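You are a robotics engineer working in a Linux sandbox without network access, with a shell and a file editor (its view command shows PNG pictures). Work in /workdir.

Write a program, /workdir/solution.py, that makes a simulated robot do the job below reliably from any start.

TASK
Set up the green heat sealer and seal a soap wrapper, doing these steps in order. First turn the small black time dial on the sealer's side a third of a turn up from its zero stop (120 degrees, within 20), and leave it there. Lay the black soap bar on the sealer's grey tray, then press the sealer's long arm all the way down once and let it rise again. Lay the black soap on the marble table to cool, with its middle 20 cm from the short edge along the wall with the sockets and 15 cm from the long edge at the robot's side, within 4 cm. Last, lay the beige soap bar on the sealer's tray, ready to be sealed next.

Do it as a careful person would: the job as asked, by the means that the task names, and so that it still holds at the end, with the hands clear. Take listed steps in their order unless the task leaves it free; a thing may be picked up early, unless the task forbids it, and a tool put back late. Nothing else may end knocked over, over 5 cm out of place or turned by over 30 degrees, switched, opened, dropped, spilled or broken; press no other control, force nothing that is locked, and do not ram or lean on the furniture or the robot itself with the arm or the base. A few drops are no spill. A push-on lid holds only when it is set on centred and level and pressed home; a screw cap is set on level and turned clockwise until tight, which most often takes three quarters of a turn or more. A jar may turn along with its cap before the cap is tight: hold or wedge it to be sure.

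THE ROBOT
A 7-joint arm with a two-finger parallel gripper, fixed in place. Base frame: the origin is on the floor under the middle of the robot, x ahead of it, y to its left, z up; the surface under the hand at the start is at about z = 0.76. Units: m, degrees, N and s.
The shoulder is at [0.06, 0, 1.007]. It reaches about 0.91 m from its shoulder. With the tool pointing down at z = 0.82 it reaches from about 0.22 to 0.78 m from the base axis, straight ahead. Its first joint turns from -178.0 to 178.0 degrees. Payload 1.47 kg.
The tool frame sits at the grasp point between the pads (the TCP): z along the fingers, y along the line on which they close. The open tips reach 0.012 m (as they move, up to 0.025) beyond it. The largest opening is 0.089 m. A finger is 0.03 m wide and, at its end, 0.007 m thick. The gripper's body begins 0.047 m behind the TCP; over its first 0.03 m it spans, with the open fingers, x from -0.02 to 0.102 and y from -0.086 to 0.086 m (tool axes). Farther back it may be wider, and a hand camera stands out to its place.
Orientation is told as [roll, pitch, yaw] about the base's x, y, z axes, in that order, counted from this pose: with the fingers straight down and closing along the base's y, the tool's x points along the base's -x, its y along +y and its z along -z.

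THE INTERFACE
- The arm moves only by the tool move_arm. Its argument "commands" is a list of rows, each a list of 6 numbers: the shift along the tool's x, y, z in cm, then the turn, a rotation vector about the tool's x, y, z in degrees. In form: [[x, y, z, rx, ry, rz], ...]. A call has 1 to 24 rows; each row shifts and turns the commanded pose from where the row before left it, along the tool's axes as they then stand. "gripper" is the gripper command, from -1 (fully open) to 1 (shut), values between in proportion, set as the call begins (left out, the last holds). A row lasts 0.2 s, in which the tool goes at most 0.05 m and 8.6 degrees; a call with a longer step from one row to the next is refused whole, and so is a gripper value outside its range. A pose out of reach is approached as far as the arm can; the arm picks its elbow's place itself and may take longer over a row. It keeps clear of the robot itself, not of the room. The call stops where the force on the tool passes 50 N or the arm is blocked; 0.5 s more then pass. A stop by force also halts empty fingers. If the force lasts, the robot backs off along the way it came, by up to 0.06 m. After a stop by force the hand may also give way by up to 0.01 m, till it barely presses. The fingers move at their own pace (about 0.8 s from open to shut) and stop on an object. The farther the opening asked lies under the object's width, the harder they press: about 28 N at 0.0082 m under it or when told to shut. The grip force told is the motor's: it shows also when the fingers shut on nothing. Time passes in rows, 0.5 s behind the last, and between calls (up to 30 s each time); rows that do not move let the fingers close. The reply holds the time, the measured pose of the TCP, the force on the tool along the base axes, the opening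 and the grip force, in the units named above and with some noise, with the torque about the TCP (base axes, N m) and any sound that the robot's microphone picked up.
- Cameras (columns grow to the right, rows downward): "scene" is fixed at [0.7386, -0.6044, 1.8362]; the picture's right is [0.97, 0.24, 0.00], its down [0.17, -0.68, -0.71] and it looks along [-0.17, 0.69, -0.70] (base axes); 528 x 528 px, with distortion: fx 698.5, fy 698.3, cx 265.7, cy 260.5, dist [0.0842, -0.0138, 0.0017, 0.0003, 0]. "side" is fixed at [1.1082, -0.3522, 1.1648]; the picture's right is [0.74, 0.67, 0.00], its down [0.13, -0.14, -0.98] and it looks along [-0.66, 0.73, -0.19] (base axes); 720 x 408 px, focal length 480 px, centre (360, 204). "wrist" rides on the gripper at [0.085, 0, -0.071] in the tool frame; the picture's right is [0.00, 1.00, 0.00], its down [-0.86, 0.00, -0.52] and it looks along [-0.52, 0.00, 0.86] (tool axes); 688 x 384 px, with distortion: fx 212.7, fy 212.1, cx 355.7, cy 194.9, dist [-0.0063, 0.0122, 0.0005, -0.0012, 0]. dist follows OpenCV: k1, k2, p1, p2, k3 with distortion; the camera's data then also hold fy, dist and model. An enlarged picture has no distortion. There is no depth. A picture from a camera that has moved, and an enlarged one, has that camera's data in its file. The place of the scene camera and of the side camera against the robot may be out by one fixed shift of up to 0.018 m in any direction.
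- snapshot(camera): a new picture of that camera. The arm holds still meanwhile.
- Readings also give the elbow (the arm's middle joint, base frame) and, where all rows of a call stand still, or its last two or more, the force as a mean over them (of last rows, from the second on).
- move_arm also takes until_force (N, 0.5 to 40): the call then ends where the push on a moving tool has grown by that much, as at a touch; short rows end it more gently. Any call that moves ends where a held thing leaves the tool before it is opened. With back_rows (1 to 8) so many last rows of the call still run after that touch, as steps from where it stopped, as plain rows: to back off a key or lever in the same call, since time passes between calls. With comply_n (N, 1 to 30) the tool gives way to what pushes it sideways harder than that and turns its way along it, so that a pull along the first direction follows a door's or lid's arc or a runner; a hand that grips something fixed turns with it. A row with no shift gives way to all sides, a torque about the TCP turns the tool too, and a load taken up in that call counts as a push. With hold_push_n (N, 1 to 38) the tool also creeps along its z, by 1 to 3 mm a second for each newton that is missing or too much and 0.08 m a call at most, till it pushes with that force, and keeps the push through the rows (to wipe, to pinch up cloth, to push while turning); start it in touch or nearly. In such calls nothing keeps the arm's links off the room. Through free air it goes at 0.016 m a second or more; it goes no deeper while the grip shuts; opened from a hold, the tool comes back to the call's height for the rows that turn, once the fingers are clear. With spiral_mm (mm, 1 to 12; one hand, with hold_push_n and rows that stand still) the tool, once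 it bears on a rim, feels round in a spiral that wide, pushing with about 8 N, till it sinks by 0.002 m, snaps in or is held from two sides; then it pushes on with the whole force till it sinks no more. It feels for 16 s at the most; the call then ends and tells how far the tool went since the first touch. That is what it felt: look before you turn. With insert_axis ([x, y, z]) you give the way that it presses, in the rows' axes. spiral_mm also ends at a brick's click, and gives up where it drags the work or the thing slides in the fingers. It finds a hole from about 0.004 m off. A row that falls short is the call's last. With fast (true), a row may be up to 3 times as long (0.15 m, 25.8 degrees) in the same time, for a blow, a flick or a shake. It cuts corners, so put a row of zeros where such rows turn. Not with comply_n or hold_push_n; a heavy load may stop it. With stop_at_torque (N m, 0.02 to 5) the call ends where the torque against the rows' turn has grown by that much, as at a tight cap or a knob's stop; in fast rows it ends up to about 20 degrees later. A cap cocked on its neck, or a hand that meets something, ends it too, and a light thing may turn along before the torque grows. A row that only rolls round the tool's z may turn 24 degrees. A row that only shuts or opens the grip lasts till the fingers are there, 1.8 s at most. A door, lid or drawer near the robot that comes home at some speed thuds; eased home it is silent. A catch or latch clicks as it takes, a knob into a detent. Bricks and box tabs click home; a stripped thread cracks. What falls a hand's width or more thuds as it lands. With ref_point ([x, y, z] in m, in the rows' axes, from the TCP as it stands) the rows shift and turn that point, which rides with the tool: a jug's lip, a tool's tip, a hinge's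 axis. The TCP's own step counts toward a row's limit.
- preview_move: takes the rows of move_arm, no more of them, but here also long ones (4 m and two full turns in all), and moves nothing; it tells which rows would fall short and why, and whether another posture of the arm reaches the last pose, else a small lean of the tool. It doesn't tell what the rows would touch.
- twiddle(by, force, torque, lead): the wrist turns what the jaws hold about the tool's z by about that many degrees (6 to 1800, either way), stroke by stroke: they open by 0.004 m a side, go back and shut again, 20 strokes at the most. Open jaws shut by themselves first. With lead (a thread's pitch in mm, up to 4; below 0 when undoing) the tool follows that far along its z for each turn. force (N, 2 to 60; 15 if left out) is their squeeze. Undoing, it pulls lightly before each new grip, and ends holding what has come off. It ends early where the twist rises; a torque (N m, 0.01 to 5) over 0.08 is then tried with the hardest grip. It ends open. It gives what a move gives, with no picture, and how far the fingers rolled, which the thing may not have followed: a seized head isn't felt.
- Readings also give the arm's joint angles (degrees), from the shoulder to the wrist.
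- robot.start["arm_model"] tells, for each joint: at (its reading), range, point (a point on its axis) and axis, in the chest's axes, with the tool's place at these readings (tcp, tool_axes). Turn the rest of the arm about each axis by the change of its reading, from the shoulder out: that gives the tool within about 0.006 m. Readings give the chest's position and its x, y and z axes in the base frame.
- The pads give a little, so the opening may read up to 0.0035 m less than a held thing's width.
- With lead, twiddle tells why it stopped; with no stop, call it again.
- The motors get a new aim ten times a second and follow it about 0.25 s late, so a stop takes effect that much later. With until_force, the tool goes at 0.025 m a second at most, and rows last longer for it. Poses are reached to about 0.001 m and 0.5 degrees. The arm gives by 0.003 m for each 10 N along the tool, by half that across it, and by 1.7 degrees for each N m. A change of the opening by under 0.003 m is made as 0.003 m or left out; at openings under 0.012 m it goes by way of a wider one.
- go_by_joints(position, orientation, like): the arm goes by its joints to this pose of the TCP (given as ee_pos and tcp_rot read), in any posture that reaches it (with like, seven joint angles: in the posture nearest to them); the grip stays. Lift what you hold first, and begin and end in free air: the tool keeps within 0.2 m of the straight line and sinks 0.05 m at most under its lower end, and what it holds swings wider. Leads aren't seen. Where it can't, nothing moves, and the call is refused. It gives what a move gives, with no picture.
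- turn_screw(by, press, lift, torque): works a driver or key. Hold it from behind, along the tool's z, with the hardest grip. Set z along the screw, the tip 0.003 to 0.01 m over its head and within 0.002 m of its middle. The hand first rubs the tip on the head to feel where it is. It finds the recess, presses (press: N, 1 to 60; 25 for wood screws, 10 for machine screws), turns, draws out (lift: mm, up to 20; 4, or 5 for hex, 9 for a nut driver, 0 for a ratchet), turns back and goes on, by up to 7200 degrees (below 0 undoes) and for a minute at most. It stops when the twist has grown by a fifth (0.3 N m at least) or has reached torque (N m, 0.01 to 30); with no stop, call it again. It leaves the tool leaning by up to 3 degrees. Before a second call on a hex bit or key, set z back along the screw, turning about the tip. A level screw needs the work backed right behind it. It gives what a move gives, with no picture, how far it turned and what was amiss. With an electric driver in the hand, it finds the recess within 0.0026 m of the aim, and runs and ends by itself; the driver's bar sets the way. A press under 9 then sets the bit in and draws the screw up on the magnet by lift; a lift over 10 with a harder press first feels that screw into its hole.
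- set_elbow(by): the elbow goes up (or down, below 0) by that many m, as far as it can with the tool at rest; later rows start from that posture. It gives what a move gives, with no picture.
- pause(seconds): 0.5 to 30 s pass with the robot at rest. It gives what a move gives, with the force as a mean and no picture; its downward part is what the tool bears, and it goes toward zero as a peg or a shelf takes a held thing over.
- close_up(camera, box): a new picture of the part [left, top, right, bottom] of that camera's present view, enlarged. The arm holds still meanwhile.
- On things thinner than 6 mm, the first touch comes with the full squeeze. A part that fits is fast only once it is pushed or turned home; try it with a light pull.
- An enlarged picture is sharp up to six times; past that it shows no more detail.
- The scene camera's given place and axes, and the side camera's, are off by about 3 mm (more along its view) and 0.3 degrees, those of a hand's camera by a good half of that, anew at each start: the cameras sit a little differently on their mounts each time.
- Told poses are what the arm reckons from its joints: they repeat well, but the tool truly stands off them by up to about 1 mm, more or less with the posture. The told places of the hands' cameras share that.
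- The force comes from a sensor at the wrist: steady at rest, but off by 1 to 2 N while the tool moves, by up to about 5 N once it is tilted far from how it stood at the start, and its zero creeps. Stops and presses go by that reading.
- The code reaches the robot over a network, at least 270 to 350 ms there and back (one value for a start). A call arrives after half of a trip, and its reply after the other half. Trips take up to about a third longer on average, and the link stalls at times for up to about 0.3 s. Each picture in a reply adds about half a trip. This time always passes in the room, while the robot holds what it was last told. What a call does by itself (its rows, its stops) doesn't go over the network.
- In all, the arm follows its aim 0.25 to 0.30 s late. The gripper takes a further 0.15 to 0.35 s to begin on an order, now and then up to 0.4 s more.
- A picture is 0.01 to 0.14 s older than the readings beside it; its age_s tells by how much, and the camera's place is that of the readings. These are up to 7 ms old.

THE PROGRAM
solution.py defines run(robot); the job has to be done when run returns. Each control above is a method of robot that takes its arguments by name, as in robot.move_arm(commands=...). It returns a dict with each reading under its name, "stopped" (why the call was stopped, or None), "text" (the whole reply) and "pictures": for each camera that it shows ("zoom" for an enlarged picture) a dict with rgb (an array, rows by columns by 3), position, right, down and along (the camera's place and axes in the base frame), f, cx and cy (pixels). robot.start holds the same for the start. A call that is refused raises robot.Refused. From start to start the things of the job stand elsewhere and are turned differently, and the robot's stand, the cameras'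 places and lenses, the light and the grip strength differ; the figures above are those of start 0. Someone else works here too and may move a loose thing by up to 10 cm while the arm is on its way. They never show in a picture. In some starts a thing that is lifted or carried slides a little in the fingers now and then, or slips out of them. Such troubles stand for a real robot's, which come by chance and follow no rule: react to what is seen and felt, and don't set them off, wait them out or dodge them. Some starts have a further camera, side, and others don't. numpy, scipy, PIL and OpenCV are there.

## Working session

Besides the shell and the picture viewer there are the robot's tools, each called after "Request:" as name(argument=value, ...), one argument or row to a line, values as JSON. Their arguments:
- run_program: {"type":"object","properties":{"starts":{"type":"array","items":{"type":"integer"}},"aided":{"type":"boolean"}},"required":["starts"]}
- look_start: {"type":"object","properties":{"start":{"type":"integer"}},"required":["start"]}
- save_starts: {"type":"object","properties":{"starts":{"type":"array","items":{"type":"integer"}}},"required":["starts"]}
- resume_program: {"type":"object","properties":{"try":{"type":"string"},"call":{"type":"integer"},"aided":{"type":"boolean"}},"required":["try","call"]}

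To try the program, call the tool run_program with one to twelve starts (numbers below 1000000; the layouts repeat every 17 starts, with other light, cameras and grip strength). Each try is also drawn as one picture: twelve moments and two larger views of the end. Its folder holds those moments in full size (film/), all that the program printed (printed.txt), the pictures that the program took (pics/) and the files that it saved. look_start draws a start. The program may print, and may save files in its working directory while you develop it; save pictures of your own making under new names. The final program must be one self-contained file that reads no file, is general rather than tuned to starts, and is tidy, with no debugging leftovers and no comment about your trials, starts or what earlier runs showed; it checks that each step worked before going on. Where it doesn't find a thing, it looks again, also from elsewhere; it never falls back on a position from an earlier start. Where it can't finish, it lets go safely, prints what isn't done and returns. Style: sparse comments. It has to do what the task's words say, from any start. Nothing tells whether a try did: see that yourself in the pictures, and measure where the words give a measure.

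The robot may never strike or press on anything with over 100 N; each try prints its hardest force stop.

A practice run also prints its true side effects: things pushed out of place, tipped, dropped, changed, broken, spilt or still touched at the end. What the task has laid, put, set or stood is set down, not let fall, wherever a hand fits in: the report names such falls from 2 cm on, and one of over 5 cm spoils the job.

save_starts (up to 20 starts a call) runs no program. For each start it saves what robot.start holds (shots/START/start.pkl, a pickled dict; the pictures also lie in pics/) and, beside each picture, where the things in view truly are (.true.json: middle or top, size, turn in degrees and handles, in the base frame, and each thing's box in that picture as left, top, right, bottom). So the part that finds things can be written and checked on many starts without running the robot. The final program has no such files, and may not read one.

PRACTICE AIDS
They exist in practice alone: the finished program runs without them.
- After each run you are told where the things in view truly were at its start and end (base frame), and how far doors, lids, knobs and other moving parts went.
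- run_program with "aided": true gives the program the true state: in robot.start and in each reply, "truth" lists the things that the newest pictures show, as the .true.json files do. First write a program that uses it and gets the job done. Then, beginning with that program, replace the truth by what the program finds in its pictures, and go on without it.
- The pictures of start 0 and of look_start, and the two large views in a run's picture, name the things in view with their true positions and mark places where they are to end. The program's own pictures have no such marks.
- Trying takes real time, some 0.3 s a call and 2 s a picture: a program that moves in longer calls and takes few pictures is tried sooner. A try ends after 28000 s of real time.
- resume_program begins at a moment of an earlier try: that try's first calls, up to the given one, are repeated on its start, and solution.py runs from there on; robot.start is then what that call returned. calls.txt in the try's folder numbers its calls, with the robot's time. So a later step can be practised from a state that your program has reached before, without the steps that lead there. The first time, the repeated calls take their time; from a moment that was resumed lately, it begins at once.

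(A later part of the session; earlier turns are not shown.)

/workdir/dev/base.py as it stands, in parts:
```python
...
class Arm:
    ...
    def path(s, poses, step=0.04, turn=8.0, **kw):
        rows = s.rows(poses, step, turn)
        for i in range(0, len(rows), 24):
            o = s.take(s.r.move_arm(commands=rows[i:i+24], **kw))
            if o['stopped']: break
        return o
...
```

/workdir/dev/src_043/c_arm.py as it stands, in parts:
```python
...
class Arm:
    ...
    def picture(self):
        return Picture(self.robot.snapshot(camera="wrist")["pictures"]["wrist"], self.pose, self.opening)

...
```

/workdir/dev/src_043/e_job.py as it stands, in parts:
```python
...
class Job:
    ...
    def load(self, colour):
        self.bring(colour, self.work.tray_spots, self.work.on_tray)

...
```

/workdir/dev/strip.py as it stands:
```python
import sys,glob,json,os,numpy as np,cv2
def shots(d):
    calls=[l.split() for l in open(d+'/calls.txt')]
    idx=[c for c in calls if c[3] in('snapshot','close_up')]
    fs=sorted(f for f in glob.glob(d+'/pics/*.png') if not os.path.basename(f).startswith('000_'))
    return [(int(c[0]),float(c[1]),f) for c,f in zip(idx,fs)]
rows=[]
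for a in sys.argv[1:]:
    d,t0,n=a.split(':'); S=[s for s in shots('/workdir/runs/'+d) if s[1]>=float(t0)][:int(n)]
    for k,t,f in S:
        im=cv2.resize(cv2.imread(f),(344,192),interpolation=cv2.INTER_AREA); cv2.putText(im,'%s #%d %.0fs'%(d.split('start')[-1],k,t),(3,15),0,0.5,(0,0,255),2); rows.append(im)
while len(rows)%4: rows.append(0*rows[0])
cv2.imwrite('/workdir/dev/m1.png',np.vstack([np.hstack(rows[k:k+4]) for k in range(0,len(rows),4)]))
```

Request:
run_program(
  starts=[8600,8601,8602,8603,8604,8605,8606,8607,8608,8609,8610,8611],
)

```text
start 8600: the program ran to its end; ended at 229 s after 107 calls; force stops 0; side effects: none; picture: runs/043_start8600/film.png
truly, at the start (base frame, m): sealer time dial middle [0.62, 0.292, 0.79], turned to 0.0 degrees (shut 0.0, open 240.0); soap bar middle [0.429, -0.101, 0.772], turned 90.0 degrees; sealer tray top [0.755, 0.271, 0.818], turned 0.0 degrees; sealer arm middle [0.743, 0.34, 0.912], turned to 22.0 degrees (shut 22.0, open 0.0); soap bar middle [0.463, 0.144, 0.772], turned -81.0 degrees
truly, at the end (base frame, m): sealer time dial middle [0.62, 0.292, 0.79], turned to 122.1 degrees (shut 0.0, open 240.0); soap bar middle [0.369, 0.25, 0.772], turned -60.0 degrees; sealer tray top [0.755, 0.271, 0.818], turned 0.0 degrees; sealer arm middle [0.743, 0.34, 0.912], turned to 22.0 degrees (shut 22.0, open 0.0); marble table top [0.8, -0.515, 0.76], turned -90.0 degrees; soap bar middle [0.752, 0.235, 0.83], turned -150.0 degrees; heat sealer plug middle [0.515, 0.458, 0.93], turned 0.0 degrees; zip pouch middle [0.715, 0.075, 0.776], turned -86.0 degrees; heat sealer middle [0.725, 0.262, 0.81], turned 0.0 degrees; heat sealer cord middle [0.523, 0.422, 0.804]
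truly, parts that move: sealer time dial turns from 0 (shut) to 240 (open) degrees: 0 at the start, 0 to 122.1 on the way, 122.1 at the end; sealer arm turns from 22 (shut) to 0 (open) degrees: 22 at the start, -0 to 22 on the way, 22 at the end; parcel scale tare button slides from 0 (shut) to 2 (open) mm: -0 at the start, -0 to -0 on the way, -0 at the end; printer power key slides from 0 (shut) to 2 (open) mm: -0 at the start, -0 to -0 on the way, -0 at the end; printer lid turns from 0 (shut) to 100 (open) degrees: -0 at the start, -0 to -0 on the way, -0 at the end
Done: the dial is set, the black soap is sealed and cooling, the beige soap is on the tray.

start 8601: the program ran to its end; ended at 234 s after 106 calls; force stops 0; side effects: none; picture: runs/043_start8601/film.png
truly, at the start (base frame, m): sealer time dial middle [0.62, 0.292, 0.79], turned to 0.0 degrees (shut 0.0, open 240.0); soap bar middle [0.405, 0.222, 0.772], turned -63.0 degrees; sealer tray top [0.755, 0.271, 0.818], turned 0.0 degrees; sealer arm middle [0.743, 0.34, 0.912], turned to 22.0 degrees (shut 22.0, open 0.0); soap bar middle [0.334, 0.039, 0.772], turned 77.0 degrees
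truly, at the end (base frame, m): sealer time dial middle [0.62, 0.292, 0.79], turned to 117.8 degrees (shut 0.0, open 240.0); soap bar middle [0.363, 0.246, 0.772], turned -60.0 degrees; sealer tray top [0.755, 0.271, 0.818], turned 0.0 degrees; sealer arm middle [0.743, 0.34, 0.912], turned to 22.0 degrees (shut 22.0, open 0.0); marble table top [0.8, -0.515, 0.76], turned -90.0 degrees; soap bar middle [0.752, 0.234, 0.83], turned 30.0 degrees; heat sealer plug middle [0.515, 0.458, 0.93], turned 0.0 degrees; zip pouch middle [0.715, 0.075, 0.776], turned -86.0 degrees; heat sealer middle [0.725, 0.262, 0.81], turned 0.0 degrees; heat sealer cord middle [0.523, 0.422, 0.804]
truly, parts that move: sealer time dial turns from 0 (shut) to 240 (open) degrees: 0 at the start, 0 to 117.8 on the way, 117.8 at the end; sealer arm turns from 22 (shut) to 0 (open) degrees: 22 at the start, -0 to 22 on the way, 22 at the end; parcel scale tare button slides from 0 (shut) to 2 (open) mm: -0 at the start, -0 to -0 on the way, -0 at the end; printer power key slides from 0 (shut) to 2 (open) mm: -0 at the start, -0 to -0 on the way, -0 at the end; printer lid turns from 0 (shut) to 100 (open) degrees: -0 at the start, -0 to -0 on the way, -0 at the end
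Done: the dial is set, the black soap is sealed and cooling, the beige soap is on the tray.

start 8602: the program ran to its end; ended at 234 s after 108 calls; force stops 0; side effects: none; picture: runs/043_start8602/film.png
truly, at the start (base frame, m): sealer time dial middle [0.62, 0.292, 0.79], turned to 0.0 degrees (shut 0.0, open 240.0); soap bar middle [0.475, 0.087, 0.772], turned 175.0 degrees; sealer tray top [0.755, 0.271, 0.818], turned 0.0 degrees; sealer arm middle [0.743, 0.34, 0.912], turned to 22.0 degrees (shut 22.0, open 0.0); marble table top [0.8, -0.515, 0.76], turned -90.0 degrees; soap bar middle [0.466, 0.238, 0.772], turned 113.0 degrees; heat sealer plug middle [0.515, 0.458, 0.93], turned 0.0 degrees
truly, at the end (base frame, m): sealer time dial middle [0.62, 0.292, 0.79], turned to 121.4 degrees (shut 0.0, open 240.0); soap bar middle [0.368, 0.251, 0.772], turned 15.0 degrees; sealer tray top [0.755, 0.271, 0.818], turned 0.0 degrees; sealer arm middle [0.743, 0.34, 0.912], turned to 22.0 degrees (shut 22.0, open 0.0); marble table top [0.8, -0.515, 0.76], turned -90.0 degrees; soap bar middle [0.752, 0.237, 0.83], turned 30.0 degrees; heat sealer plug middle [0.515, 0.458, 0.93], turned 0.0 degrees; zip pouch middle [0.715, 0.075, 0.776], turned -86.0 degrees; heat sealer middle [0.725, 0.262, 0.81], turned 0.0 degrees; heat sealer cord middle [0.523, 0.422, 0.804]
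truly, parts that move: sealer time dial turns from 0 (shut) to 240 (open) degrees: 0 at the start, 0 to 121.4 on the way, 121.4 at the end; sealer arm turns from 22 (shut) to 0 (open) degrees: 22 at the start, -0 to 22 on the way, 22 at the end; parcel scale tare button slides from 0 (shut) to 2 (open) mm: -0 at the start, -0 to -0 on the way, -0 at the end; printer power key slides from 0 (shut) to 2 (open) mm: -0 at the start, -0 to -0 on the way, -0 at the end; printer lid turns from 0 (shut) to 100 (open) degrees: -0 at the start, -0 to -0 on the way, -0 at the end
Done: the dial is set, the black soap is sealed and cooling, the beige soap is on the tray.

start 8603: the program ran to its end; ended at 224 s after 107 calls; force stops 0; side effects: none; picture: runs/043_start8603/film.png
truly, at the start (base frame, m): sealer time dial middle [0.62, 0.293, 0.79], turned to 0.0 degrees (shut 0.0, open 240.0); soap bar middle [0.554, 0.074, 0.772], turned -6.0 degrees; sealer tray top [0.755, 0.271, 0.818], turned 0.0 degrees; sealer arm middle [0.743, 0.34, 0.912], turned to 22.0 degrees (shut 22.0, open 0.0); soap bar middle [0.495, 0.24, 0.772], turned -35.0 degrees
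truly, at the end (base frame, m): sealer time dial middle [0.62, 0.293, 0.79], turned to 119.7 degrees (shut 0.0, open 240.0); soap bar middle [0.366, 0.248, 0.772], turned 120.0 degrees; sealer tray top [0.755, 0.271, 0.818], turned 0.0 degrees; sealer arm middle [0.743, 0.34, 0.912], turned to 22.0 degrees (shut 22.0, open 0.0); marble table top [0.8, -0.515, 0.76], turned -90.0 degrees; soap bar middle [0.754, 0.235, 0.83], turned 30.0 degrees; heat sealer plug middle [0.515, 0.458, 0.93], turned 0.0 degrees; zip pouch middle [0.715, 0.075, 0.776], turned -86.0 degrees; heat sealer middle [0.725, 0.262, 0.81], turned 0.0 degrees; heat sealer cord middle [0.523, 0.422, 0.804]
truly, parts that move: sealer time dial turns from 0 (shut) to 240 (open) degrees: 0 at the start, 0 to 119.7 on the way, 119.7 at the end; sealer arm turns from 22 (shut) to 0 (open) degrees: 22 at the start, -0 to 22 on the way, 22 at the end; parcel scale tare button slides from 0 (shut) to 2 (open) mm: -0 at the start, -0 to -0 on the way, -0 at the end; printer power key slides from 0 (shut) to 2 (open) mm: -0 at the start, -0 to -0 on the way, -0 at the end; printer lid turns from 0 (shut) to 100 (open) degrees: -0 at the start, -0 to -0 on the way, -0 at the end
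Done: the dial is set, the black soap is sealed and cooling, the beige soap is on the tray.

start 8604: the program ran to its end; ended at 272 s after 128 calls; force stops 0; side effects: none; picture: runs/043_start8604/film.png
truly, at the start (base frame, m): sealer time dial middle [0.62, 0.292, 0.79], turned to 0.0 degrees (shut 0.0, open 240.0); soap bar middle [0.317, -0.046, 0.772], turned -158.0 degrees; sealer tray top [0.755, 0.271, 0.818], turned 0.0 degrees; sealer arm middle [0.743, 0.34, 0.912], turned to 22.0 degrees (shut 22.0, open 0.0); marble table top [0.8, -0.515, 0.76], turned -90.0 degrees; soap bar middle [0.426, 0.38, 0.772], turned -138.0 degrees
truly, at the end (base frame, m): sealer time dial middle [0.62, 0.292, 0.79], turned to 120.1 degrees (shut 0.0, open 240.0); soap bar middle [0.368, 0.25, 0.772], turned 120.0 degrees; sealer tray top [0.755, 0.271, 0.818], turned 0.0 degrees; sealer arm middle [0.743, 0.34, 0.912], turned to 22.0 degrees (shut 22.0, open 0.0); marble table top [0.8, -0.515, 0.76], turned -90.0 degrees; soap bar middle [0.751, 0.237, 0.83], turned -150.0 degrees; heat sealer plug middle [0.515, 0.458, 0.93], turned 0.0 degrees; zip pouch middle [0.715, 0.075, 0.776], turned -86.0 degrees; heat sealer middle [0.725, 0.262, 0.81], turned 0.0 degrees; heat sealer cord middle [0.523, 0.422, 0.804]
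truly, parts that move: sealer time dial turns from 0 (shut) to 240 (open) degrees: 0 at the start, 0 to 120.1 on the way, 120.1 at the end; sealer arm turns from 22 (shut) to 0 (open) degrees: 22 at the start, -0 to 22 on the way, 22 at the end; parcel scale tare button slides from 0 (shut) to 2 (open) mm: -0 at the start, -0 to -0 on the way, -0 at the end; printer power key slides from 0 (shut) to 2 (open) mm: -0 at the start, -0 to -0 on the way, -0 at the end; printer lid turns from 0 (shut) to 100 (open) degrees: -0 at the start, -0 to -0 on the way, -0 at the end
Done: the dial is set, the black soap is sealed and cooling, the beige soap is on the tray.

start 8605: the program ran to its end; ended at 239 s after 107 calls; force stops 0; side effects: none; picture: runs/043_start8605/film.png
truly, at the start (base frame, m): sealer time dial middle [0.62, 0.292, 0.79], turned to 0.0 degrees (shut 0.0, open 240.0); soap bar middle [0.387, -0.116, 0.772], turned 103.0 degrees; sealer tray top [0.755, 0.271, 0.818], turned 0.0 degrees; sealer arm middle [0.743, 0.34, 0.912], turned to 22.0 degrees (shut 22.0, open 0.0); marble table top [0.8, -0.515, 0.76], turned -90.0 degrees; soap bar middle [0.468, 0.353, 0.772], turned 113.0 degrees; heat sealer plug middle [0.515, 0.458, 0.93], turned 0.0 degrees; heat sealer cord middle [0.523, 0.422, 0.804]
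truly, at the end (base frame, m): sealer time dial middle [0.62, 0.292, 0.79], turned to 120.1 degrees (shut 0.0, open 240.0); soap bar middle [0.365, 0.246, 0.772], turned 121.0 degrees; sealer tray top [0.755, 0.271, 0.818], turned 0.0 degrees; sealer arm middle [0.743, 0.34, 0.912], turned to 22.0 degrees (shut 22.0, open 0.0); marble table top [0.8, -0.515, 0.76], turned -90.0 degrees; soap bar middle [0.753, 0.235, 0.83], turned 30.0 degrees; heat sealer plug middle [0.515, 0.458, 0.93], turned 0.0 degrees; zip pouch middle [0.715, 0.075, 0.776], turned -86.0 degrees; heat sealer middle [0.725, 0.262, 0.81], turned 0.0 degrees; heat sealer cord middle [0.523, 0.422, 0.804]
truly, parts that move: sealer time dial turns from 0 (shut) to 240 (open) degrees: 0 at the start, 0 to 120.2 on the way, 120.1 at the end; sealer arm turns from 22 (shut) to 0 (open) degrees: 22 at the start, -0 to 22 on the way, 22 at the end; parcel scale tare button slides from 0 (shut) to 2 (open) mm: -0 at the start, -0 to -0 on the way, -0 at the end; printer power key slides from 0 (shut) to 2 (open) mm: -0 at the start, -0 to -0 on the way, -0 at the end; printer lid turns from 0 (shut) to 100 (open) degrees: -0 at the start, -0 to -0 on the way, -0 at the end
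Done: the dial is set, the black soap is sealed and cooling, the beige soap is on the tray.

start 8606: the program ran to its end; ended at 251 s after 122 calls; force stops 0; side effects: none; picture: runs/043_start8606/film.png
truly, at the start (base frame, m): sealer time dial middle [0.62, 0.292, 0.79], turned to 0.0 degrees (shut 0.0, open 240.0); soap bar middle [0.411, 0.121, 0.772], turned 109.0 degrees; sealer tray top [0.755, 0.271, 0.818], turned 0.0 degrees; sealer arm middle [0.743, 0.34, 0.912], turned to 22.0 degrees (shut 22.0, open 0.0); marble table top [0.8, -0.515, 0.76], turned -90.0 degrees; soap bar middle [0.327, 0.107, 0.772], turned -87.0 degrees; heat sealer plug middle [0.515, 0.458, 0.93], turned 0.0 degrees; heat sealer cord middle [0.523, 0.422, 0.804]
truly, at the end (base frame, m): sealer time dial middle [0.62, 0.292, 0.79], turned to 116.3 degrees (shut 0.0, open 240.0); soap bar middle [0.365, 0.25, 0.772], turned 121.0 degrees; sealer tray top [0.755, 0.271, 0.818], turned 0.0 degrees; sealer arm middle [0.743, 0.34, 0.912], turned to 22.0 degrees (shut 22.0, open 0.0); marble table top [0.8, -0.515, 0.76], turned -90.0 degrees; soap bar middle [0.751, 0.233, 0.83], turned -150.0 degrees; heat sealer plug middle [0.515, 0.458, 0.93], turned 0.0 degrees; zip pouch middle [0.715, 0.075, 0.776], turned -86.0 degrees; heat sealer middle [0.725, 0.262, 0.81], turned 0.0 degrees; heat sealer cord middle [0.523, 0.422, 0.804]
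truly, parts that move: sealer time dial turns from 0 (shut) to 240 (open) degrees: 0 at the start, 0 to 116.3 on the way, 116.3 at the end; sealer arm turns from 22 (shut) to 0 (open) degrees: 22 at the start, -0 to 22 on the way, 22 at the end; parcel scale tare button slides from 0 (shut) to 2 (open) mm: -0 at the start, -0 to -0 on the way, -0 at the end; printer power key slides from 0 (shut) to 2 (open) mm: -0 at the start, -0 to -0 on the way, -0 at the end; printer lid turns from 0 (shut) to 100 (open) degrees: -0 at the start, -0 to -0 on the way, -0 at the end
Done: the dial is set, the black soap is sealed and cooling, the beige soap is on the tray.

start 8607: the program ran to its end; ended at 254 s after 122 calls; force stops 0; side effects: none; picture: runs/043_start8607/film.png
truly, at the start (base frame, m): sealer time dial middle [0.62, 0.292, 0.79], turned to 0.0 degrees (shut 0.0, open 240.0); soap bar middle [0.385, -0.092, 0.772], turned 1.0 degrees; sealer tray top [0.755, 0.271, 0.818], turned 0.0 degrees; sealer arm middle [0.743, 0.34, 0.912], turned to 22.0 degrees (shut 22.0, open 0.0); marble table top [0.8, -0.515, 0.76], turned -90.0 degrees; soap bar middle [0.48, 0.018, 0.772], turned -177.0 degrees
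truly, at the end (base frame, m): sealer time dial middle [0.62, 0.292, 0.79], turned to 120.3 degrees (shut 0.0, open 240.0); soap bar middle [0.365, 0.245, 0.772], turned 120.0 degrees; sealer tray top [0.755, 0.271, 0.818], turned 0.0 degrees; sealer arm middle [0.743, 0.34, 0.912], turned to 22.0 degrees (shut 22.0, open 0.0); marble table top [0.8, -0.515, 0.76], turned -90.0 degrees; soap bar middle [0.738, 0.232, 0.83], turned -150.0 degrees; heat sealer plug middle [0.515, 0.458, 0.93], turned 0.0 degrees; zip pouch middle [0.715, 0.075, 0.776], turned -86.0 degrees; heat sealer middle [0.725, 0.262, 0.81], turned 0.0 degrees; heat sealer cord middle [0.523, 0.422, 0.804]
truly, parts that move: sealer time dial turns from 0 (shut) to 240 (open) degrees: 0 at the start, 0 to 120.3 on the way, 120.3 at the end; sealer arm turns from 22 (shut) to 0 (open) degrees: 22 at the start, -0 to 22 on the way, 22 at the end; parcel scale tare button slides from 0 (shut) to 2 (open) mm: -0 at the start, -0 to -0 on the way, -0 at the end; printer power key slides from 0 (shut) to 2 (open) mm: -0 at the start, -0 to -0 on the way, -0 at the end; printer lid turns from 0 (shut) to 100 (open) degrees: -0 at the start, -0 to -0 on the way, -0 at the end
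Done: the dial is set, the black soap is sealed and cooling, the beige soap is on the tray.

start 8608: the program ran to its end; ended at 248 s after 111 calls; force stops 0; side effects: none; picture: runs/043_start8608/film.png
truly, at the start (base frame, m): sealer time dial middle [0.62, 0.292, 0.79], turned to 0.0 degrees (shut 0.0, open 240.0); soap bar middle [0.388, 0.21, 0.772], turned -88.0 degrees; sealer tray top [0.755, 0.271, 0.818], turned 0.0 degrees; sealer arm middle [0.743, 0.34, 0.912], turned to 22.0 degrees (shut 22.0, open 0.0); marble table top [0.8, -0.515, 0.76], turned -90.0 degrees; soap bar middle [0.488, -0.014, 0.772], turned -85.0 degrees
truly, at the end (base frame, m): sealer time dial middle [0.62, 0.292, 0.79], turned to 120.7 degrees (shut 0.0, open 240.0); soap bar middle [0.363, 0.247, 0.772], turned -59.0 degrees; sealer tray top [0.755, 0.271, 0.818], turned 0.0 degrees; sealer arm middle [0.743, 0.34, 0.912], turned to 22.0 degrees (shut 22.0, open 0.0); marble table top [0.8, -0.515, 0.76], turned -90.0 degrees; soap bar middle [0.752, 0.234, 0.83], turned 30.0 degrees; heat sealer plug middle [0.515, 0.458, 0.93], turned 0.0 degrees; zip pouch middle [0.715, 0.075, 0.776], turned -86.0 degrees; heat sealer middle [0.725, 0.262, 0.81], turned 0.0 degrees; heat sealer cord middle [0.523, 0.422, 0.804]
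truly, parts that move: sealer time dial turns from 0 (shut) to 240 (open) degrees: 0 at the start, 0 to 120.7 on the way, 120.7 at the end; sealer arm turns from 22 (shut) to 0 (open) degrees: 22 at the start, -0 to 22 on the way, 22 at the end; parcel scale tare button slides from 0 (shut) to 2 (open) mm: -0 at the start, -0 to -0 on the way, -0 at the end; printer lid turns from 0 (shut) to 100 (open) degrees: -0 at the start, -0 to -0 on the way, -0 at the end
Done: the dial is set, the black soap is sealed and cooling, the beige soap is on the tray.

start 8609: the program ran to its end; ended at 231 s after 109 calls; force stops 0; side effects: none; picture: runs/043_start8609/film.png
truly, at the start (base frame, m): sealer time dial middle [0.67, 0.243, 0.79], turned to 0.0 degrees (shut 0.0, open 240.0); soap bar middle [0.416, 0.084, 0.772], turned 137.0 degrees; sealer tray top [0.805, 0.221, 0.818], turned 0.0 degrees; sealer arm middle [0.793, 0.29, 0.912], turned to 22.0 degrees (shut 22.0, open 0.0); marble table top [0.85, -0.565, 0.76], turned -90.0 degrees; soap bar middle [0.54, 0.178, 0.772], turned -129.0 degrees
truly, at the end (base frame, m): sealer time dial middle [0.67, 0.243, 0.79], turned to 119.5 degrees (shut 0.0, open 240.0); soap bar middle [0.421, 0.202, 0.772], turned 105.0 degrees; sealer tray top [0.805, 0.221, 0.818], turned 0.0 degrees; sealer arm middle [0.793, 0.29, 0.912], turned to 22.0 degrees (shut 22.0, open 0.0); marble table top [0.85, -0.565, 0.76], turned -90.0 degrees; soap bar middle [0.795, 0.186, 0.83], turned -150.0 degrees; heat sealer plug middle [0.565, 0.408, 0.93], turned 0.0 degrees; zip pouch middle [0.765, 0.025, 0.776], turned -86.0 degrees; heat sealer middle [0.775, 0.213, 0.81], turned 0.0 degrees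; heat sealer cord middle [0.573, 0.372, 0.804]
truly, parts that move: sealer time dial turns from 0 (shut) to 240 (open) degrees: 0 at the start, 0 to 119.5 on the way, 119.5 at the end; sealer arm turns from 22 (shut) to 0 (open) degrees: 22 at the start, -0 to 22 on the way, 22 at the end; parcel scale tare button slides from 0 (shut) to 2 (open) mm: -0 at the start, -0 to -0 on the way, -0 at the end; printer power key slides from 0 (shut) to 2 (open) mm: -0 at the start, -0 to -0 on the way, -0 at the end; printer lid turns from 0 (shut) to 100 (open) degrees: -0 at the start, -0 to -0 on the way, -0 at the end
Done: the dial is set, the black soap is sealed and cooling, the beige soap is on the tray.

start 8610: the program ran to its end; ended at 249 s after 111 calls; force stops 0; side effects: none; picture: runs/043_start8610/film.png
truly, at the start (base frame, m): sealer time dial middle [0.67, 0.242, 0.79], turned to 0.0 degrees (shut 0.0, open 240.0); soap bar middle [0.396, 0.109, 0.772], turned 159.0 degrees; sealer tray top [0.805, 0.221, 0.818], turned 0.0 degrees; sealer arm middle [0.793, 0.29, 0.912], turned to 22.0 degrees (shut 22.0, open 0.0); soap bar middle [0.459, -0.089, 0.772], turned -83.0 degrees
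truly, at the end (base frame, m): sealer time dial middle [0.67, 0.242, 0.79], turned to 120.0 degrees (shut 0.0, open 240.0); soap bar middle [0.424, 0.192, 0.772], turned 105.0 degrees; sealer tray top [0.805, 0.221, 0.818], turned 0.0 degrees; sealer arm middle [0.793, 0.29, 0.912], turned to 22.0 degrees (shut 22.0, open 0.0); marble table top [0.85, -0.565, 0.76], turned -90.0 degrees; soap bar middle [0.802, 0.19, 0.83], turned 30.0 degrees; heat sealer plug middle [0.565, 0.408, 0.93], turned 0.0 degrees; zip pouch middle [0.765, 0.025, 0.776], turned -86.0 degrees; heat sealer middle [0.775, 0.212, 0.81], turned 0.0 degrees; heat sealer cord middle [0.573, 0.372, 0.804]
truly, parts that move: sealer time dial turns from 0 (shut) to 240 (open) degrees: 0 at the start, 0 to 120 on the way, 120 at the end; sealer arm turns from 22 (shut) to 0 (open) degrees: 22 at the start, -0 to 22 on the way, 22 at the end; parcel scale tare button slides from 0 (shut) to 2 (open) mm: -0 at the start, -0 to -0 on the way, -0 at the end; printer power key slides from 0 (shut) to 2 (open) mm: -0 at the start, -0 to -0 on the way, -0 at the end; printer lid turns from 0 (shut) to 100 (open) degrees: -0 at the start, -0 to -0 on the way, -0 at the end
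Done: the dial is set, the black soap is sealed and cooling, the beige soap is on the tray.

start 8611: the program ran to its end; ended at 243 s after 110 calls; force stops 0; side effects: none; picture: runs/043_start8611/film.png
truly, at the start (base frame, m): sealer time dial middle [0.62, 0.292, 0.79], turned to 0.0 degrees (shut 0.0, open 240.0); soap bar middle [0.453, 0.036, 0.772], turned 156.0 degrees; sealer tray top [0.755, 0.271, 0.818], turned 0.0 degrees; sealer arm middle [0.743, 0.34, 0.912], turned to 22.0 degrees (shut 22.0, open 0.0); marble table top [0.8, -0.515, 0.76], turned -90.0 degrees; soap bar middle [0.33, 0.132, 0.772], turned 62.0 degrees
truly, at the end (base frame, m): sealer time dial middle [0.62, 0.292, 0.79], turned to 120.4 degrees (shut 0.0, open 240.0); soap bar middle [0.366, 0.249, 0.772], turned 120.0 degrees; sealer tray top [0.755, 0.271, 0.818], turned 0.0 degrees; sealer arm middle [0.743, 0.34, 0.912], turned to 22.0 degrees (shut 22.0, open 0.0); marble table top [0.8, -0.515, 0.76], turned -90.0 degrees; soap bar middle [0.754, 0.236, 0.83], turned -150.0 degrees; heat sealer plug middle [0.515, 0.458, 0.93], turned 0.0 degrees; zip pouch middle [0.715, 0.075, 0.776], turned -86.0 degrees; heat sealer middle [0.725, 0.262, 0.81], turned 0.0 degrees; heat sealer cord middle [0.523, 0.422, 0.804]
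truly, parts that move: sealer time dial turns from 0 (shut) to 240 (open) degrees: 0 at the start, 0 to 120.5 on the way, 120.4 at the end; sealer arm turns from 22 (shut) to 0 (open) degrees: 22 at the start, -0 to 22 on the way, 22 at the end; parcel scale tare button slides from 0 (shut) to 2 (open) mm: -0 at the start, -0 to -0 on the way, -0 at the end; printer power key slides from 0 (shut) to 2 (open) mm: -0 at the start, -0 to -0 on the way, -0 at the end; printer lid turns from 0 (shut) to 100 (open) degrees: -0 at the start, -0 to -0 on the way, -0 at the end
Done: the dial is set, the black soap is sealed and cooling, the beige soap is on the tray.
```

```bash
cd /workdir && md5sum solution.py dev/final_candidate_5.py && python dev/clean_brief.py 043
```

```text
86dbe7699823d267ef2881204ed0e237  solution.py
86dbe7699823d267ef2881204ed0e237  dev/final_candidate_5.py
8600 zooms 3 grip(0.43,-0.10) SET(0.75,0.23,0.88) grip(0.75,0.23) SET(0.37,0.24,0.82) grip(0.46,0.14) SET(0.75,0.23,0.88)
8601 zooms 3 grip(0.41,0.22) SET(0.75,0.23,0.88) grip(0.75,0.23) SET(0.37,0.24,0.82) grip(0.33,0.04) SET(0.75,0.23,0.88)
8602 zooms 3 grip(0.47,0.09) SET(0.74,0.23,0.88) grip(0.74,0.23) SET(0.37,0.25,0.82) grip(0.47,0.22) SET(0.74,0.23,0.88)
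8603 zooms 3 grip(0.55,0.08) SET(0.74,0.23,0.88) grip(0.74,0.23) SET(0.37,0.24,0.82) grip(0.49,0.24) SET(0.75,0.23,0.88)
8604 zooms 3 grip(0.32,-0.04) grip(0.32,-0.04) SET(0.75,0.24,0.88) grip(0.75,0.24) SET(0.37,0.25,0.82) grip(0.42,0.37) SET(0.74,0.23,0.88)
8605 zooms 3 grip(0.39,-0.12) SET(0.75,0.23,0.88) grip(0.75,0.23) SET(0.37,0.24,0.82) grip(0.47,0.35) SET(0.75,0.23,0.88)
8606 zooms 3 grip(0.41,0.12) SET(0.75,0.24,0.88) grip(0.75,0.23) grip(0.75,0.23) SET(0.37,0.24,0.82) grip(0.33,0.10) SET(0.75,0.23,0.88)
8607 zooms 3 grip(0.39,-0.09) SET(0.74,0.23,0.88) grip(0.74,0.23) SET(0.37,0.24,0.82) grip(0.48,0.02) grip(0.48,0.00) SET(0.74,0.23,0.88)
8608 zooms 3 grip(0.39,0.21) SET(0.75,0.23,0.88) grip(0.74,0.23) SET(0.36,0.24,0.82) grip(0.49,-0.01) SET(0.75,0.23,0.88)
8609 zooms 3 grip(0.42,0.08) SET(0.80,0.18,0.88) grip(0.80,0.18) SET(0.42,0.20,0.82) grip(0.54,0.17) SET(0.79,0.18,0.88)
8610 zooms 3 grip(0.40,0.11) SET(0.80,0.19,0.88) grip(0.80,0.19) SET(0.43,0.19,0.82) grip(0.46,-0.09) SET(0.80,0.19,0.88)
8611 zooms 3 grip(0.46,0.03) SET(0.75,0.24,0.88) grip(0.75,0.23) SET(0.37,0.24,0.82) grip(0.33,0.14) SET(0.75,0.23,0.88)
```

View /workdir/dev/m1.png

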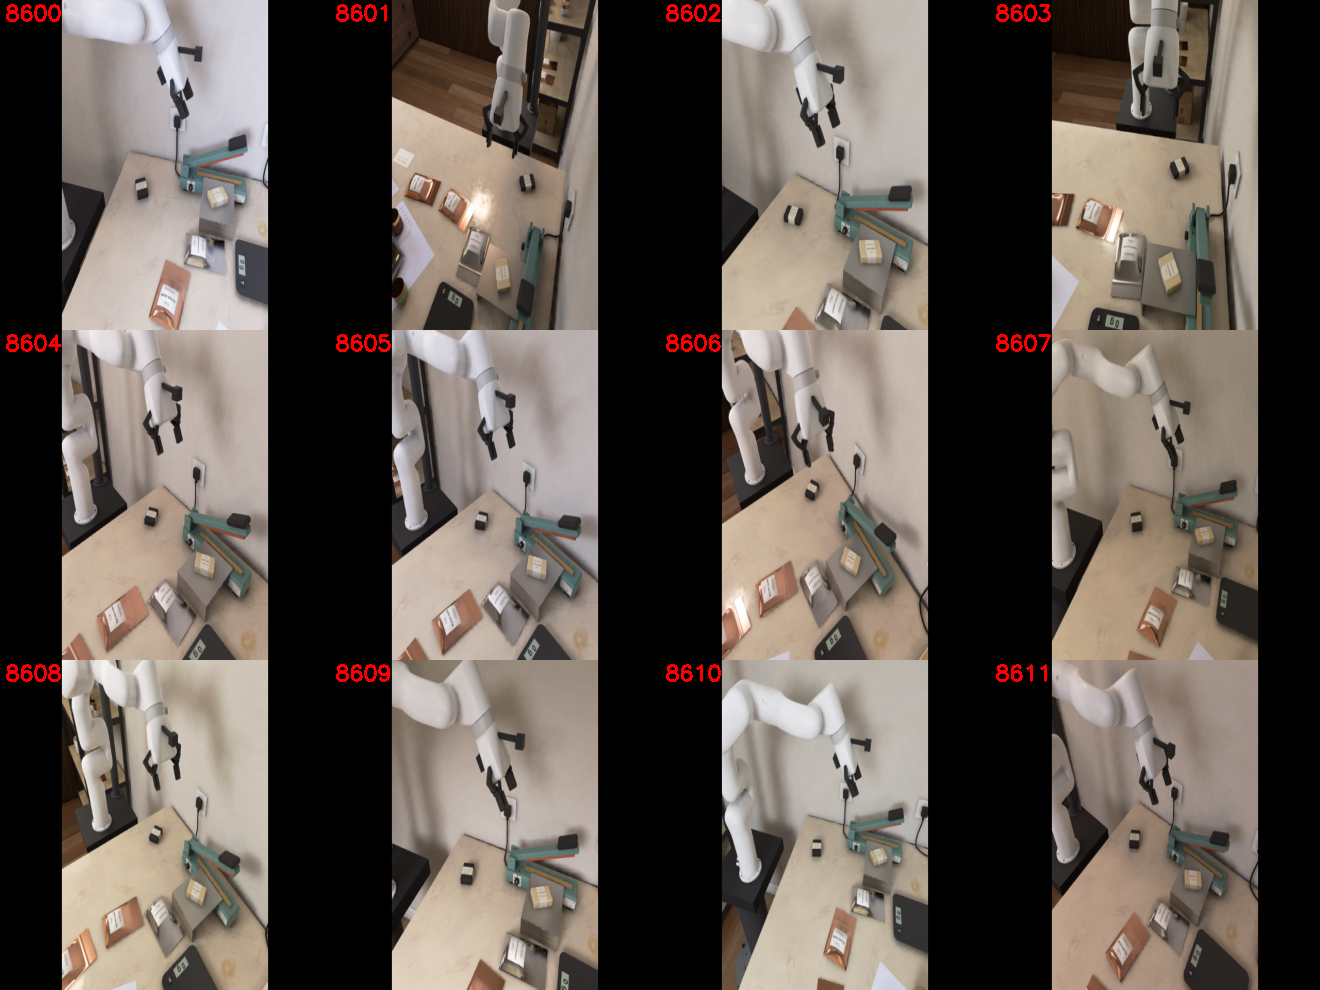

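Request:
run_program(
  starts=[8612,8613,8614,8615,8616],
)

```text
start 8612: the program ran to its end; ended at 253 s after 116 calls; force stops 0; side effects: none; picture: runs/044_start8612/film.png
truly, at the start (base frame, m): sealer time dial middle [0.62, 0.192, 0.79], turned to 0.0 degrees (shut 0.0, open 240.0); soap bar middle [0.414, -0.138, 0.772], turned -117.0 degrees; sealer tray top [0.755, 0.171, 0.818], turned 0.0 degrees; sealer arm middle [0.743, 0.24, 0.912], turned to 22.0 degrees (shut 22.0, open 0.0); marble table top [0.8, -0.615, 0.76], turned -90.0 degrees; soap bar middle [0.316, 0.008, 0.772], turned 122.0 degrees
truly, at the end (base frame, m): sealer time dial middle [0.62, 0.192, 0.79], turned to 119.6 degrees (shut 0.0, open 240.0); soap bar middle [0.365, 0.145, 0.772], turned -75.0 degrees; sealer tray top [0.755, 0.171, 0.818], turned 0.0 degrees; sealer arm middle [0.743, 0.24, 0.912], turned to 22.0 degrees (shut 22.0, open 0.0); marble table top [0.8, -0.615, 0.76], turned -90.0 degrees; soap bar middle [0.741, 0.138, 0.83], turned 90.0 degrees; heat sealer plug middle [0.515, 0.358, 0.93], turned 0.0 degrees; zip pouch middle [0.715, -0.025, 0.776], turned -86.0 degrees; heat sealer middle [0.725, 0.162, 0.81], turned 0.0 degrees; heat sealer cord middle [0.523, 0.322, 0.804]
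truly, parts that move: sealer time dial turns from 0 (shut) to 240 (open) degrees: 0 at the start, 0 to 119.6 on the way, 119.6 at the end; sealer arm turns from 22 (shut) to 0 (open) degrees: 22 at the start, -0 to 22 on the way, 22 at the end; parcel scale tare button slides from 0 (shut) to 2 (open) mm: -0 at the start, -0 to -0 on the way, -0 at the end; printer power key slides from 0 (shut) to 2 (open) mm: -0 at the start, -0 to -0 on the way, -0 at the end; printer lid turns from 0 (shut) to 100 (open) degrees: -0 at the start, -0 to -0 on the way, -0 at the end
Done: the dial is set, the black soap is sealed and cooling, the beige soap is on the tray.

start 8613: the program ran to its end; ended at 238 s after 108 calls; force stops 0; side effects: none; picture: runs/044_start8613/film.png
truly, at the start (base frame, m): sealer time dial middle [0.67, 0.243, 0.79], turned to 0.0 degrees (shut 0.0, open 240.0); soap bar middle [0.549, 0.014, 0.772], turned 1.0 degrees; sealer tray top [0.805, 0.221, 0.818], turned 0.0 degrees; sealer arm middle [0.793, 0.29, 0.912], turned to 22.0 degrees (shut 22.0, open 0.0); marble table top [0.85, -0.565, 0.76], turned -90.0 degrees; soap bar middle [0.552, 0.193, 0.772], turned 72.0 degrees
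truly, at the end (base frame, m): sealer time dial middle [0.67, 0.243, 0.79], turned to 119.9 degrees (shut 0.0, open 240.0); soap bar middle [0.423, 0.196, 0.772], turned 15.0 degrees; sealer tray top [0.805, 0.221, 0.818], turned 0.0 degrees; sealer arm middle [0.793, 0.29, 0.912], turned to 22.0 degrees (shut 22.0, open 0.0); marble table top [0.85, -0.565, 0.76], turned -90.0 degrees; soap bar middle [0.792, 0.182, 0.83], turned 30.0 degrees; heat sealer plug middle [0.565, 0.408, 0.93], turned 0.0 degrees; zip pouch middle [0.765, 0.025, 0.776], turned -86.0 degrees; heat sealer middle [0.775, 0.213, 0.81], turned 0.0 degrees; heat sealer cord middle [0.573, 0.372, 0.804]
truly, parts that move: sealer time dial turns from 0 (shut) to 240 (open) degrees: 0 at the start, 0 to 119.9 on the way, 119.9 at the end; sealer arm turns from 22 (shut) to 0 (open) degrees: 22 at the start, -0 to 22 on the way, 22 at the end; parcel scale tare button slides from 0 (shut) to 2 (open) mm: -0 at the start, -0 to -0 on the way, -0 at the end; printer power key slides from 0 (shut) to 2 (open) mm: -0 at the start, -0 to -0 on the way, -0 at the end; printer lid turns from 0 (shut) to 100 (open) degrees: -0 at the start, -0 to -0 on the way, -0 at the end
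Done: the dial is set, the black soap is sealed and cooling, the beige soap is on the tray.

start 8614: the program ran to its end; ended at 244 s after 118 calls; force stops 0; side effects: none; picture: runs/044_start8614/film.png
truly, at the start (base frame, m): sealer time dial middle [0.62, 0.242, 0.79], turned to 0.0 degrees (shut 0.0, open 240.0); soap bar middle [0.276, 0.052, 0.772], turned -170.0 degrees; sealer tray top [0.755, 0.221, 0.818], turned 0.0 degrees; sealer arm middle [0.743, 0.29, 0.912], turned to 22.0 degrees (shut 22.0, open 0.0); marble table top [0.8, -0.565, 0.76], turned -90.0 degrees; soap bar middle [0.472, 0.043, 0.772], turned 2.0 degrees
truly, at the end (base frame, m): sealer time dial middle [0.62, 0.242, 0.79], turned to 118.1 degrees (shut 0.0, open 240.0); soap bar middle [0.365, 0.197, 0.772], turned 105.0 degrees; sealer tray top [0.755, 0.221, 0.818], turned 0.0 degrees; sealer arm middle [0.743, 0.29, 0.912], turned to 22.0 degrees (shut 22.0, open 0.0); marble table top [0.8, -0.565, 0.76], turned -90.0 degrees; soap bar middle [0.748, 0.181, 0.83], turned 30.0 degrees; heat sealer plug middle [0.515, 0.408, 0.93], turned 0.0 degrees; zip pouch middle [0.715, 0.025, 0.776], turned -86.0 degrees; heat sealer middle [0.725, 0.212, 0.81], turned 0.0 degrees; heat sealer cord middle [0.523, 0.372, 0.804]
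truly, parts that move: sealer time dial turns from 0 (shut) to 240 (open) degrees: 0 at the start, 0 to 118.2 on the way, 118.1 at the end; sealer arm turns from 22 (shut) to 0 (open) degrees: 22 at the start, -0 to 22 on the way, 22 at the end; parcel scale tare button slides from 0 (shut) to 2 (open) mm: -0 at the start, -0 to -0 on the way, -0 at the end; printer power key slides from 0 (shut) to 2 (open) mm: -0 at the start, -0 to -0 on the way, -0 at the end; printer lid turns from 0 (shut) to 100 (open) degrees: -0 at the start, -0 to -0 on the way, -0 at the end
Done: the dial is set, the black soap is sealed and cooling, the beige soap is on the tray.

start 8615: the program ran to its end; ended at 369 s after 180 calls; force stops 0; side effects: none; picture: runs/044_start8615/film.png
truly, at the start (base frame, m): sealer time dial middle [0.62, 0.342, 0.79], turned to 0.0 degrees (shut 0.0, open 240.0); soap bar middle [0.552, 0.15, 0.772], turned -177.0 degrees; sealer tray top [0.755, 0.321, 0.818], turned 0.0 degrees; sealer arm middle [0.743, 0.39, 0.912], turned to 22.0 degrees (shut 22.0, open 0.0); marble table top [0.8, -0.465, 0.76], turned -90.0 degrees; soap bar middle [0.455, 0.355, 0.772], turned -98.0 degrees
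truly, at the end (base frame, m): sealer time dial middle [0.62, 0.342, 0.79], turned to 118.9 degrees (shut 0.0, open 240.0); soap bar middle [0.367, 0.297, 0.772], turned -60.0 degrees; sealer tray top [0.755, 0.321, 0.818], turned 0.0 degrees; sealer arm middle [0.743, 0.39, 0.912], turned to 22.0 degrees (shut 22.0, open 0.0); marble table top [0.8, -0.465, 0.76], turned -90.0 degrees; soap bar middle [0.754, 0.287, 0.83], turned -150.0 degrees; heat sealer plug middle [0.515, 0.508, 0.93], turned 0.0 degrees; zip pouch middle [0.715, 0.125, 0.776], turned -86.0 degrees; heat sealer middle [0.725, 0.312, 0.81], turned 0.0 degrees; heat sealer cord middle [0.523, 0.472, 0.804]
truly, parts that move: sealer time dial turns from 0 (shut) to 240 (open) degrees: 0 at the start, 0 to 118.9 on the way, 118.9 at the end; sealer arm turns from 22 (shut) to 0 (open) degrees: 22 at the start, -0 to 22 on the way, 22 at the end; parcel scale tare button slides from 0 (shut) to 2 (open) mm: -0 at the start, -0 to -0 on the way, -0 at the end; printer power key slides from 0 (shut) to 2 (open) mm: -0 at the start, -0 to -0 on the way, -0 at the end; printer lid turns from 0 (shut) to 100 (open) degrees: -0 at the start, -0 to -0 on the way, -0 at the end
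Done: the dial is set, the black soap is sealed and cooling, the beige soap is on the tray.

start 8616: the program ran to its end; ended at 236 s after 110 calls; force stops 0; side effects: none; picture: runs/044_start8616/film.png
truly, at the start (base frame, m): sealer time dial middle [0.62, 0.342, 0.79], turned to 0.0 degrees (shut 0.0, open 240.0); soap bar middle [0.483, 0.036, 0.772], turned -97.0 degrees; sealer tray top [0.755, 0.321, 0.818], turned 0.0 degrees; sealer arm middle [0.743, 0.39, 0.912], turned to 22.0 degrees (shut 22.0, open 0.0); marble table top [0.8, -0.465, 0.76], turned -90.0 degrees; soap bar middle [0.551, 0.135, 0.772], turned -21.0 degrees
truly, at the end (base frame, m): sealer time dial middle [0.62, 0.342, 0.79], turned to 120.2 degrees (shut 0.0, open 240.0); soap bar middle [0.365, 0.29, 0.772], turned -60.0 degrees; sealer tray top [0.755, 0.321, 0.818], turned 0.0 degrees; sealer arm middle [0.743, 0.39, 0.912], turned to 22.0 degrees (shut 22.0, open 0.0); marble table top [0.8, -0.465, 0.76], turned -90.0 degrees; soap bar middle [0.75, 0.281, 0.83], turned 30.0 degrees; heat sealer plug middle [0.515, 0.508, 0.93], turned 0.0 degrees; zip pouch middle [0.715, 0.125, 0.776], turned -86.0 degrees; heat sealer middle [0.725, 0.312, 0.81], turned 0.0 degrees; heat sealer cord middle [0.523, 0.472, 0.804]
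truly, parts that move: sealer time dial turns from 0 (shut) to 240 (open) degrees: 0 at the start, 0 to 120.2 on the way, 120.2 at the end; sealer arm turns from 22 (shut) to 0 (open) degrees: 22 at the start, -0 to 22 on the way, 22 at the end; parcel scale tare button slides from 0 (shut) to 2 (open) mm: -0 at the start, -0 to -0 on the way, -0 at the end; printer power key slides from 0 (shut) to 2 (open) mm: -0 at the start, -0 to -0 on the way, -0 at the end; printer lid turns from 0 (shut) to 100 (open) degrees: -0 at the start, -0 to -0 on the way, -0 at the end
Done: the dial is set, the black soap is sealed and cooling, the beige soap is on the tray.
```

```bash
cd /workdir && python dev/clean_brief.py 044 && cp dev/m1.png dev/m2.png && cat > dev/regrips.py <<'EOF'
"""For each grip: the calls that followed it, up to the next picture."""
import sys,glob,json,os,numpy as np
for run in sys.argv[1:]:
  for d in sorted(glob.glob('/workdir/runs/%s_start*'%run)):
    calls=[l.split() for l in open(d+'/calls.txt')]; names=[c[3] for c in calls]; T=[float(c[1]) for c in calls]
    shots=[i for i,n in enumerate(names) if n in('snapshot','close_up')]
    fs=sorted(f for f in glob.glob(d+'/pics/*.json') if not os.path.basename(f).startswith('000_') and 'true' not in f)
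    for n,(i,f) in enumerate(zip(shots,fs)):
        if names[i]!='snapshot' or names[i+1:i+2] in(['close_up'],['pause']): continue
        c=json.load(open(f)); r,dn,al=[np.array(c[k]) for k in('right','down','along')]
        p=np.array(c['position'])-0.085*(-0.856*dn-0.517*al)+0.071*(-0.517*dn+0.856*al)
        if p[2]<0.805 or (0.835<p[2]<0.86 and p[0]>0.72):
            j=shots[n+1]
            if names[j+1:j+2]!=['pause']: print(d.split('/')[-1],'grip picture #%s'%calls[i][0],p.round(2),'then',np.diff(T[i:j]).round(1))
EOF
python dev/regrips.py 043 044
```

```text
8612 zooms 3 grip(0.39,-0.19) SET(0.74,0.13,0.88) grip(0.74,0.13) SET(0.37,0.14,0.83) grip(0.32,0.00) SET(0.74,0.13,0.88)
8613 zooms 3 grip(0.55,0.01) SET(0.80,0.18,0.88) grip(0.80,0.18) SET(0.42,0.19,0.82) grip(0.55,0.19) SET(0.79,0.18,0.88)
8614 zooms 4 grip(0.28,0.06) SET(0.75,0.18,0.88) grip(0.75,0.18) SET(0.36,0.19,0.82) grip(0.47,0.04) SET(0.75,0.18,0.88)
8615 zooms 3 grip(0.55,0.15) SET(0.75,0.28,0.88) grip(0.46,0.35) SET(0.49,0.22,0.82) grip(0.78,0.27) grip(0.78,0.27) SET(0.37,0.29,0.82) grip(0.49,0.21) grip(0.51,0.22) SET(0.75,0.28,0.88)
8616 zooms 3 grip(0.49,0.03) SET(0.75,0.28,0.88) grip(0.75,0.28) SET(0.37,0.29,0.82) grip(0.55,0.13) SET(0.75,0.28,0.88)
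043_start8604 grip picture #39 [ 0.32 -0.04  0.79] then [2.5 1.8 2.1 1.4 1.2 5.5]
043_start8606 grip picture #73 [0.75 0.23 0.85] then [2.7 1.8 2.3 1.5 1.2 2.2]
043_start8607 grip picture #90 [0.48 0.02 0.79] then [2.5 1.9 2.1 2.1 1.5 1.3 2.1]
044_start8615 grip picture #112 [0.78 0.27 0.85] then [2.7 1.9 1.9 1.5 1.4 2.2]
044_start8615 grip picture #148 [0.49 0.21 0.79] then [2.6 1.9 2.  1.9 1.6 1.3 2.8]
```

View /workdir/dev/m2.png

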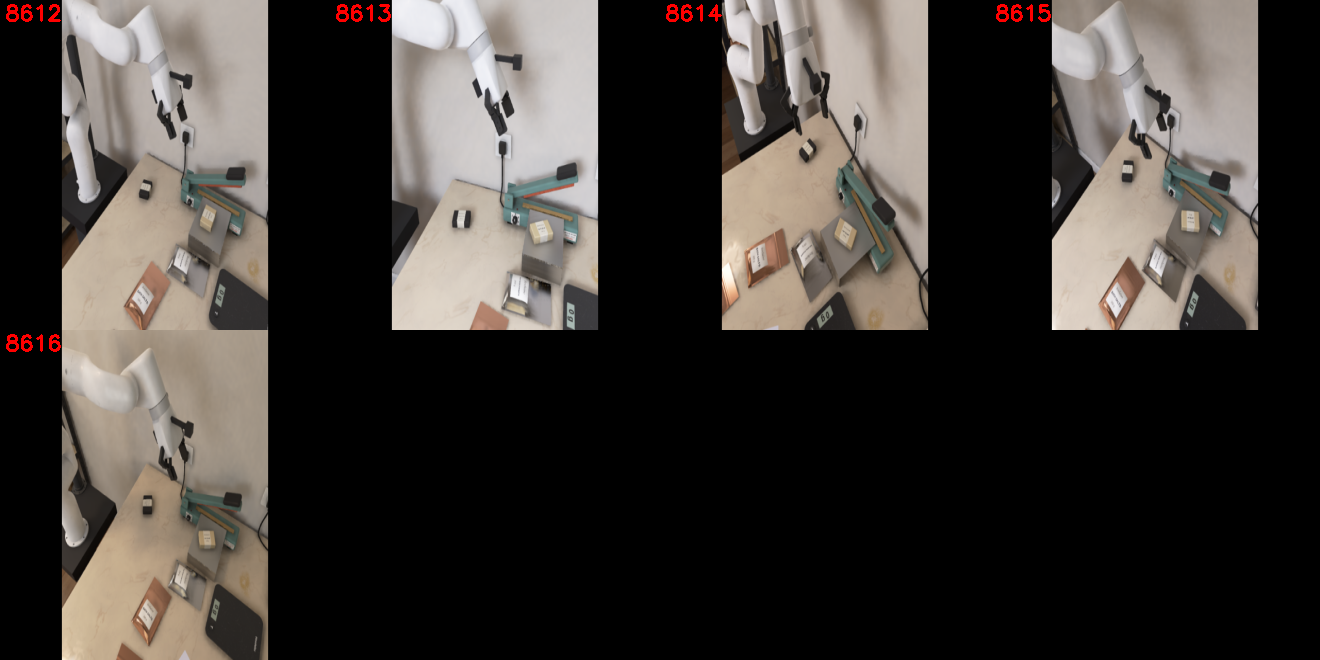

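```bash
cd /workdir && sed -n '10,42p' runs/044_start8614/calls.txt | awk '{printf "%s %s %s | ", $1,$2,$4} NR%8==0 {print ""}'; echo; python dev/strip.py 044_start8614:17:6; md5sum solution.py dev/final_candidate_5.py; grep -nE "^(import|from) " solution.py; grep -nE "open\(|pickle|truth|aided|trial|imwrite" solution.py; grep -n "print(" solution.py; grep -nE "# " solution.py | grep -v -- "-----" | cut -c1-150
```

```text
10 18.5 move_arm | 11 18.8 snapshot | 12 19.7 close_up | 13 21.9 move_arm | 14 25.0 move_arm | 15 30.2 move_arm | 16 31.3 move_arm | 17 33.6 move_arm | 
18 36.5 move_arm | 19 38.3 move_arm | 20 40.6 move_arm | 21 42.2 move_arm | 22 43.6 move_arm | 23 45.0 move_arm | 24 46.9 move_arm | 25 48.7 move_arm | 
26 49.0 snapshot | 27 49.9 close_up | 28 52.0 move_arm | 29 55.0 move_arm | 30 60.2 move_arm | 31 61.2 move_arm | 32 63.3 move_arm | 33 66.1 move_arm | 
34 67.6 move_arm | 35 69.6 move_arm | 36 71.3 move_arm | 37 74.2 move_arm | 38 75.6 move_arm | 39 77.3 move_arm | 40 79.1 move_arm | 41 79.4 snapshot | 
42 80.3 close_up | 
86dbe7699823d267ef2881204ed0e237  solution.py
86dbe7699823d267ef2881204ed0e237  dev/final_candidate_5.py
2:from dataclasses import dataclass, replace
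3:from functools import lru_cache
4:from itertools import product
6:import cv2
7:import numpy as np
8:from scipy.optimize import minimize
9:from scipy.spatial.transform import Rotation
1456:            print(f"Stopped: {trouble}. Not done: {'; '.join(name for name, _ in steps[number:])}.")
1458:    print("Done: the dial is set, the black soap is sealed and cooling, the beige soap is on the tray.")
21:# The sealer's own frame: origin in the middle of the dial's label, x from the hinge
22:# to the handle, y into the housing, z up.
34:SLIDE = 0.018  # how far a bar may sink in the fingers and still be held
36:OPEN_TABLE = np.array([0.27, -0.28, 0.0])  # from the table's corner
381:    # The marble is brighter and warmer than the gap behind it.
437:NEUTRAL = 0.35  # evidence that speaks neither for nor against a bare end
1000:        # Straight up and straight down at the ends, with a halt so that the arm doesn't cut the corner.
1034:DIAL_SWING = (-30.0, 10.0)  # the tray is in the hand's way beyond this
1036:FEELING = 0.012  # the label is felt for this far either side of where it is seen
1053:    # Looking
1143:    # The dial
1164:        # A picture tells distance less well than direction, so the table's height has half a say for the dial.
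1229:    # The soap
1371:    # The lever
1420:    # The end
```

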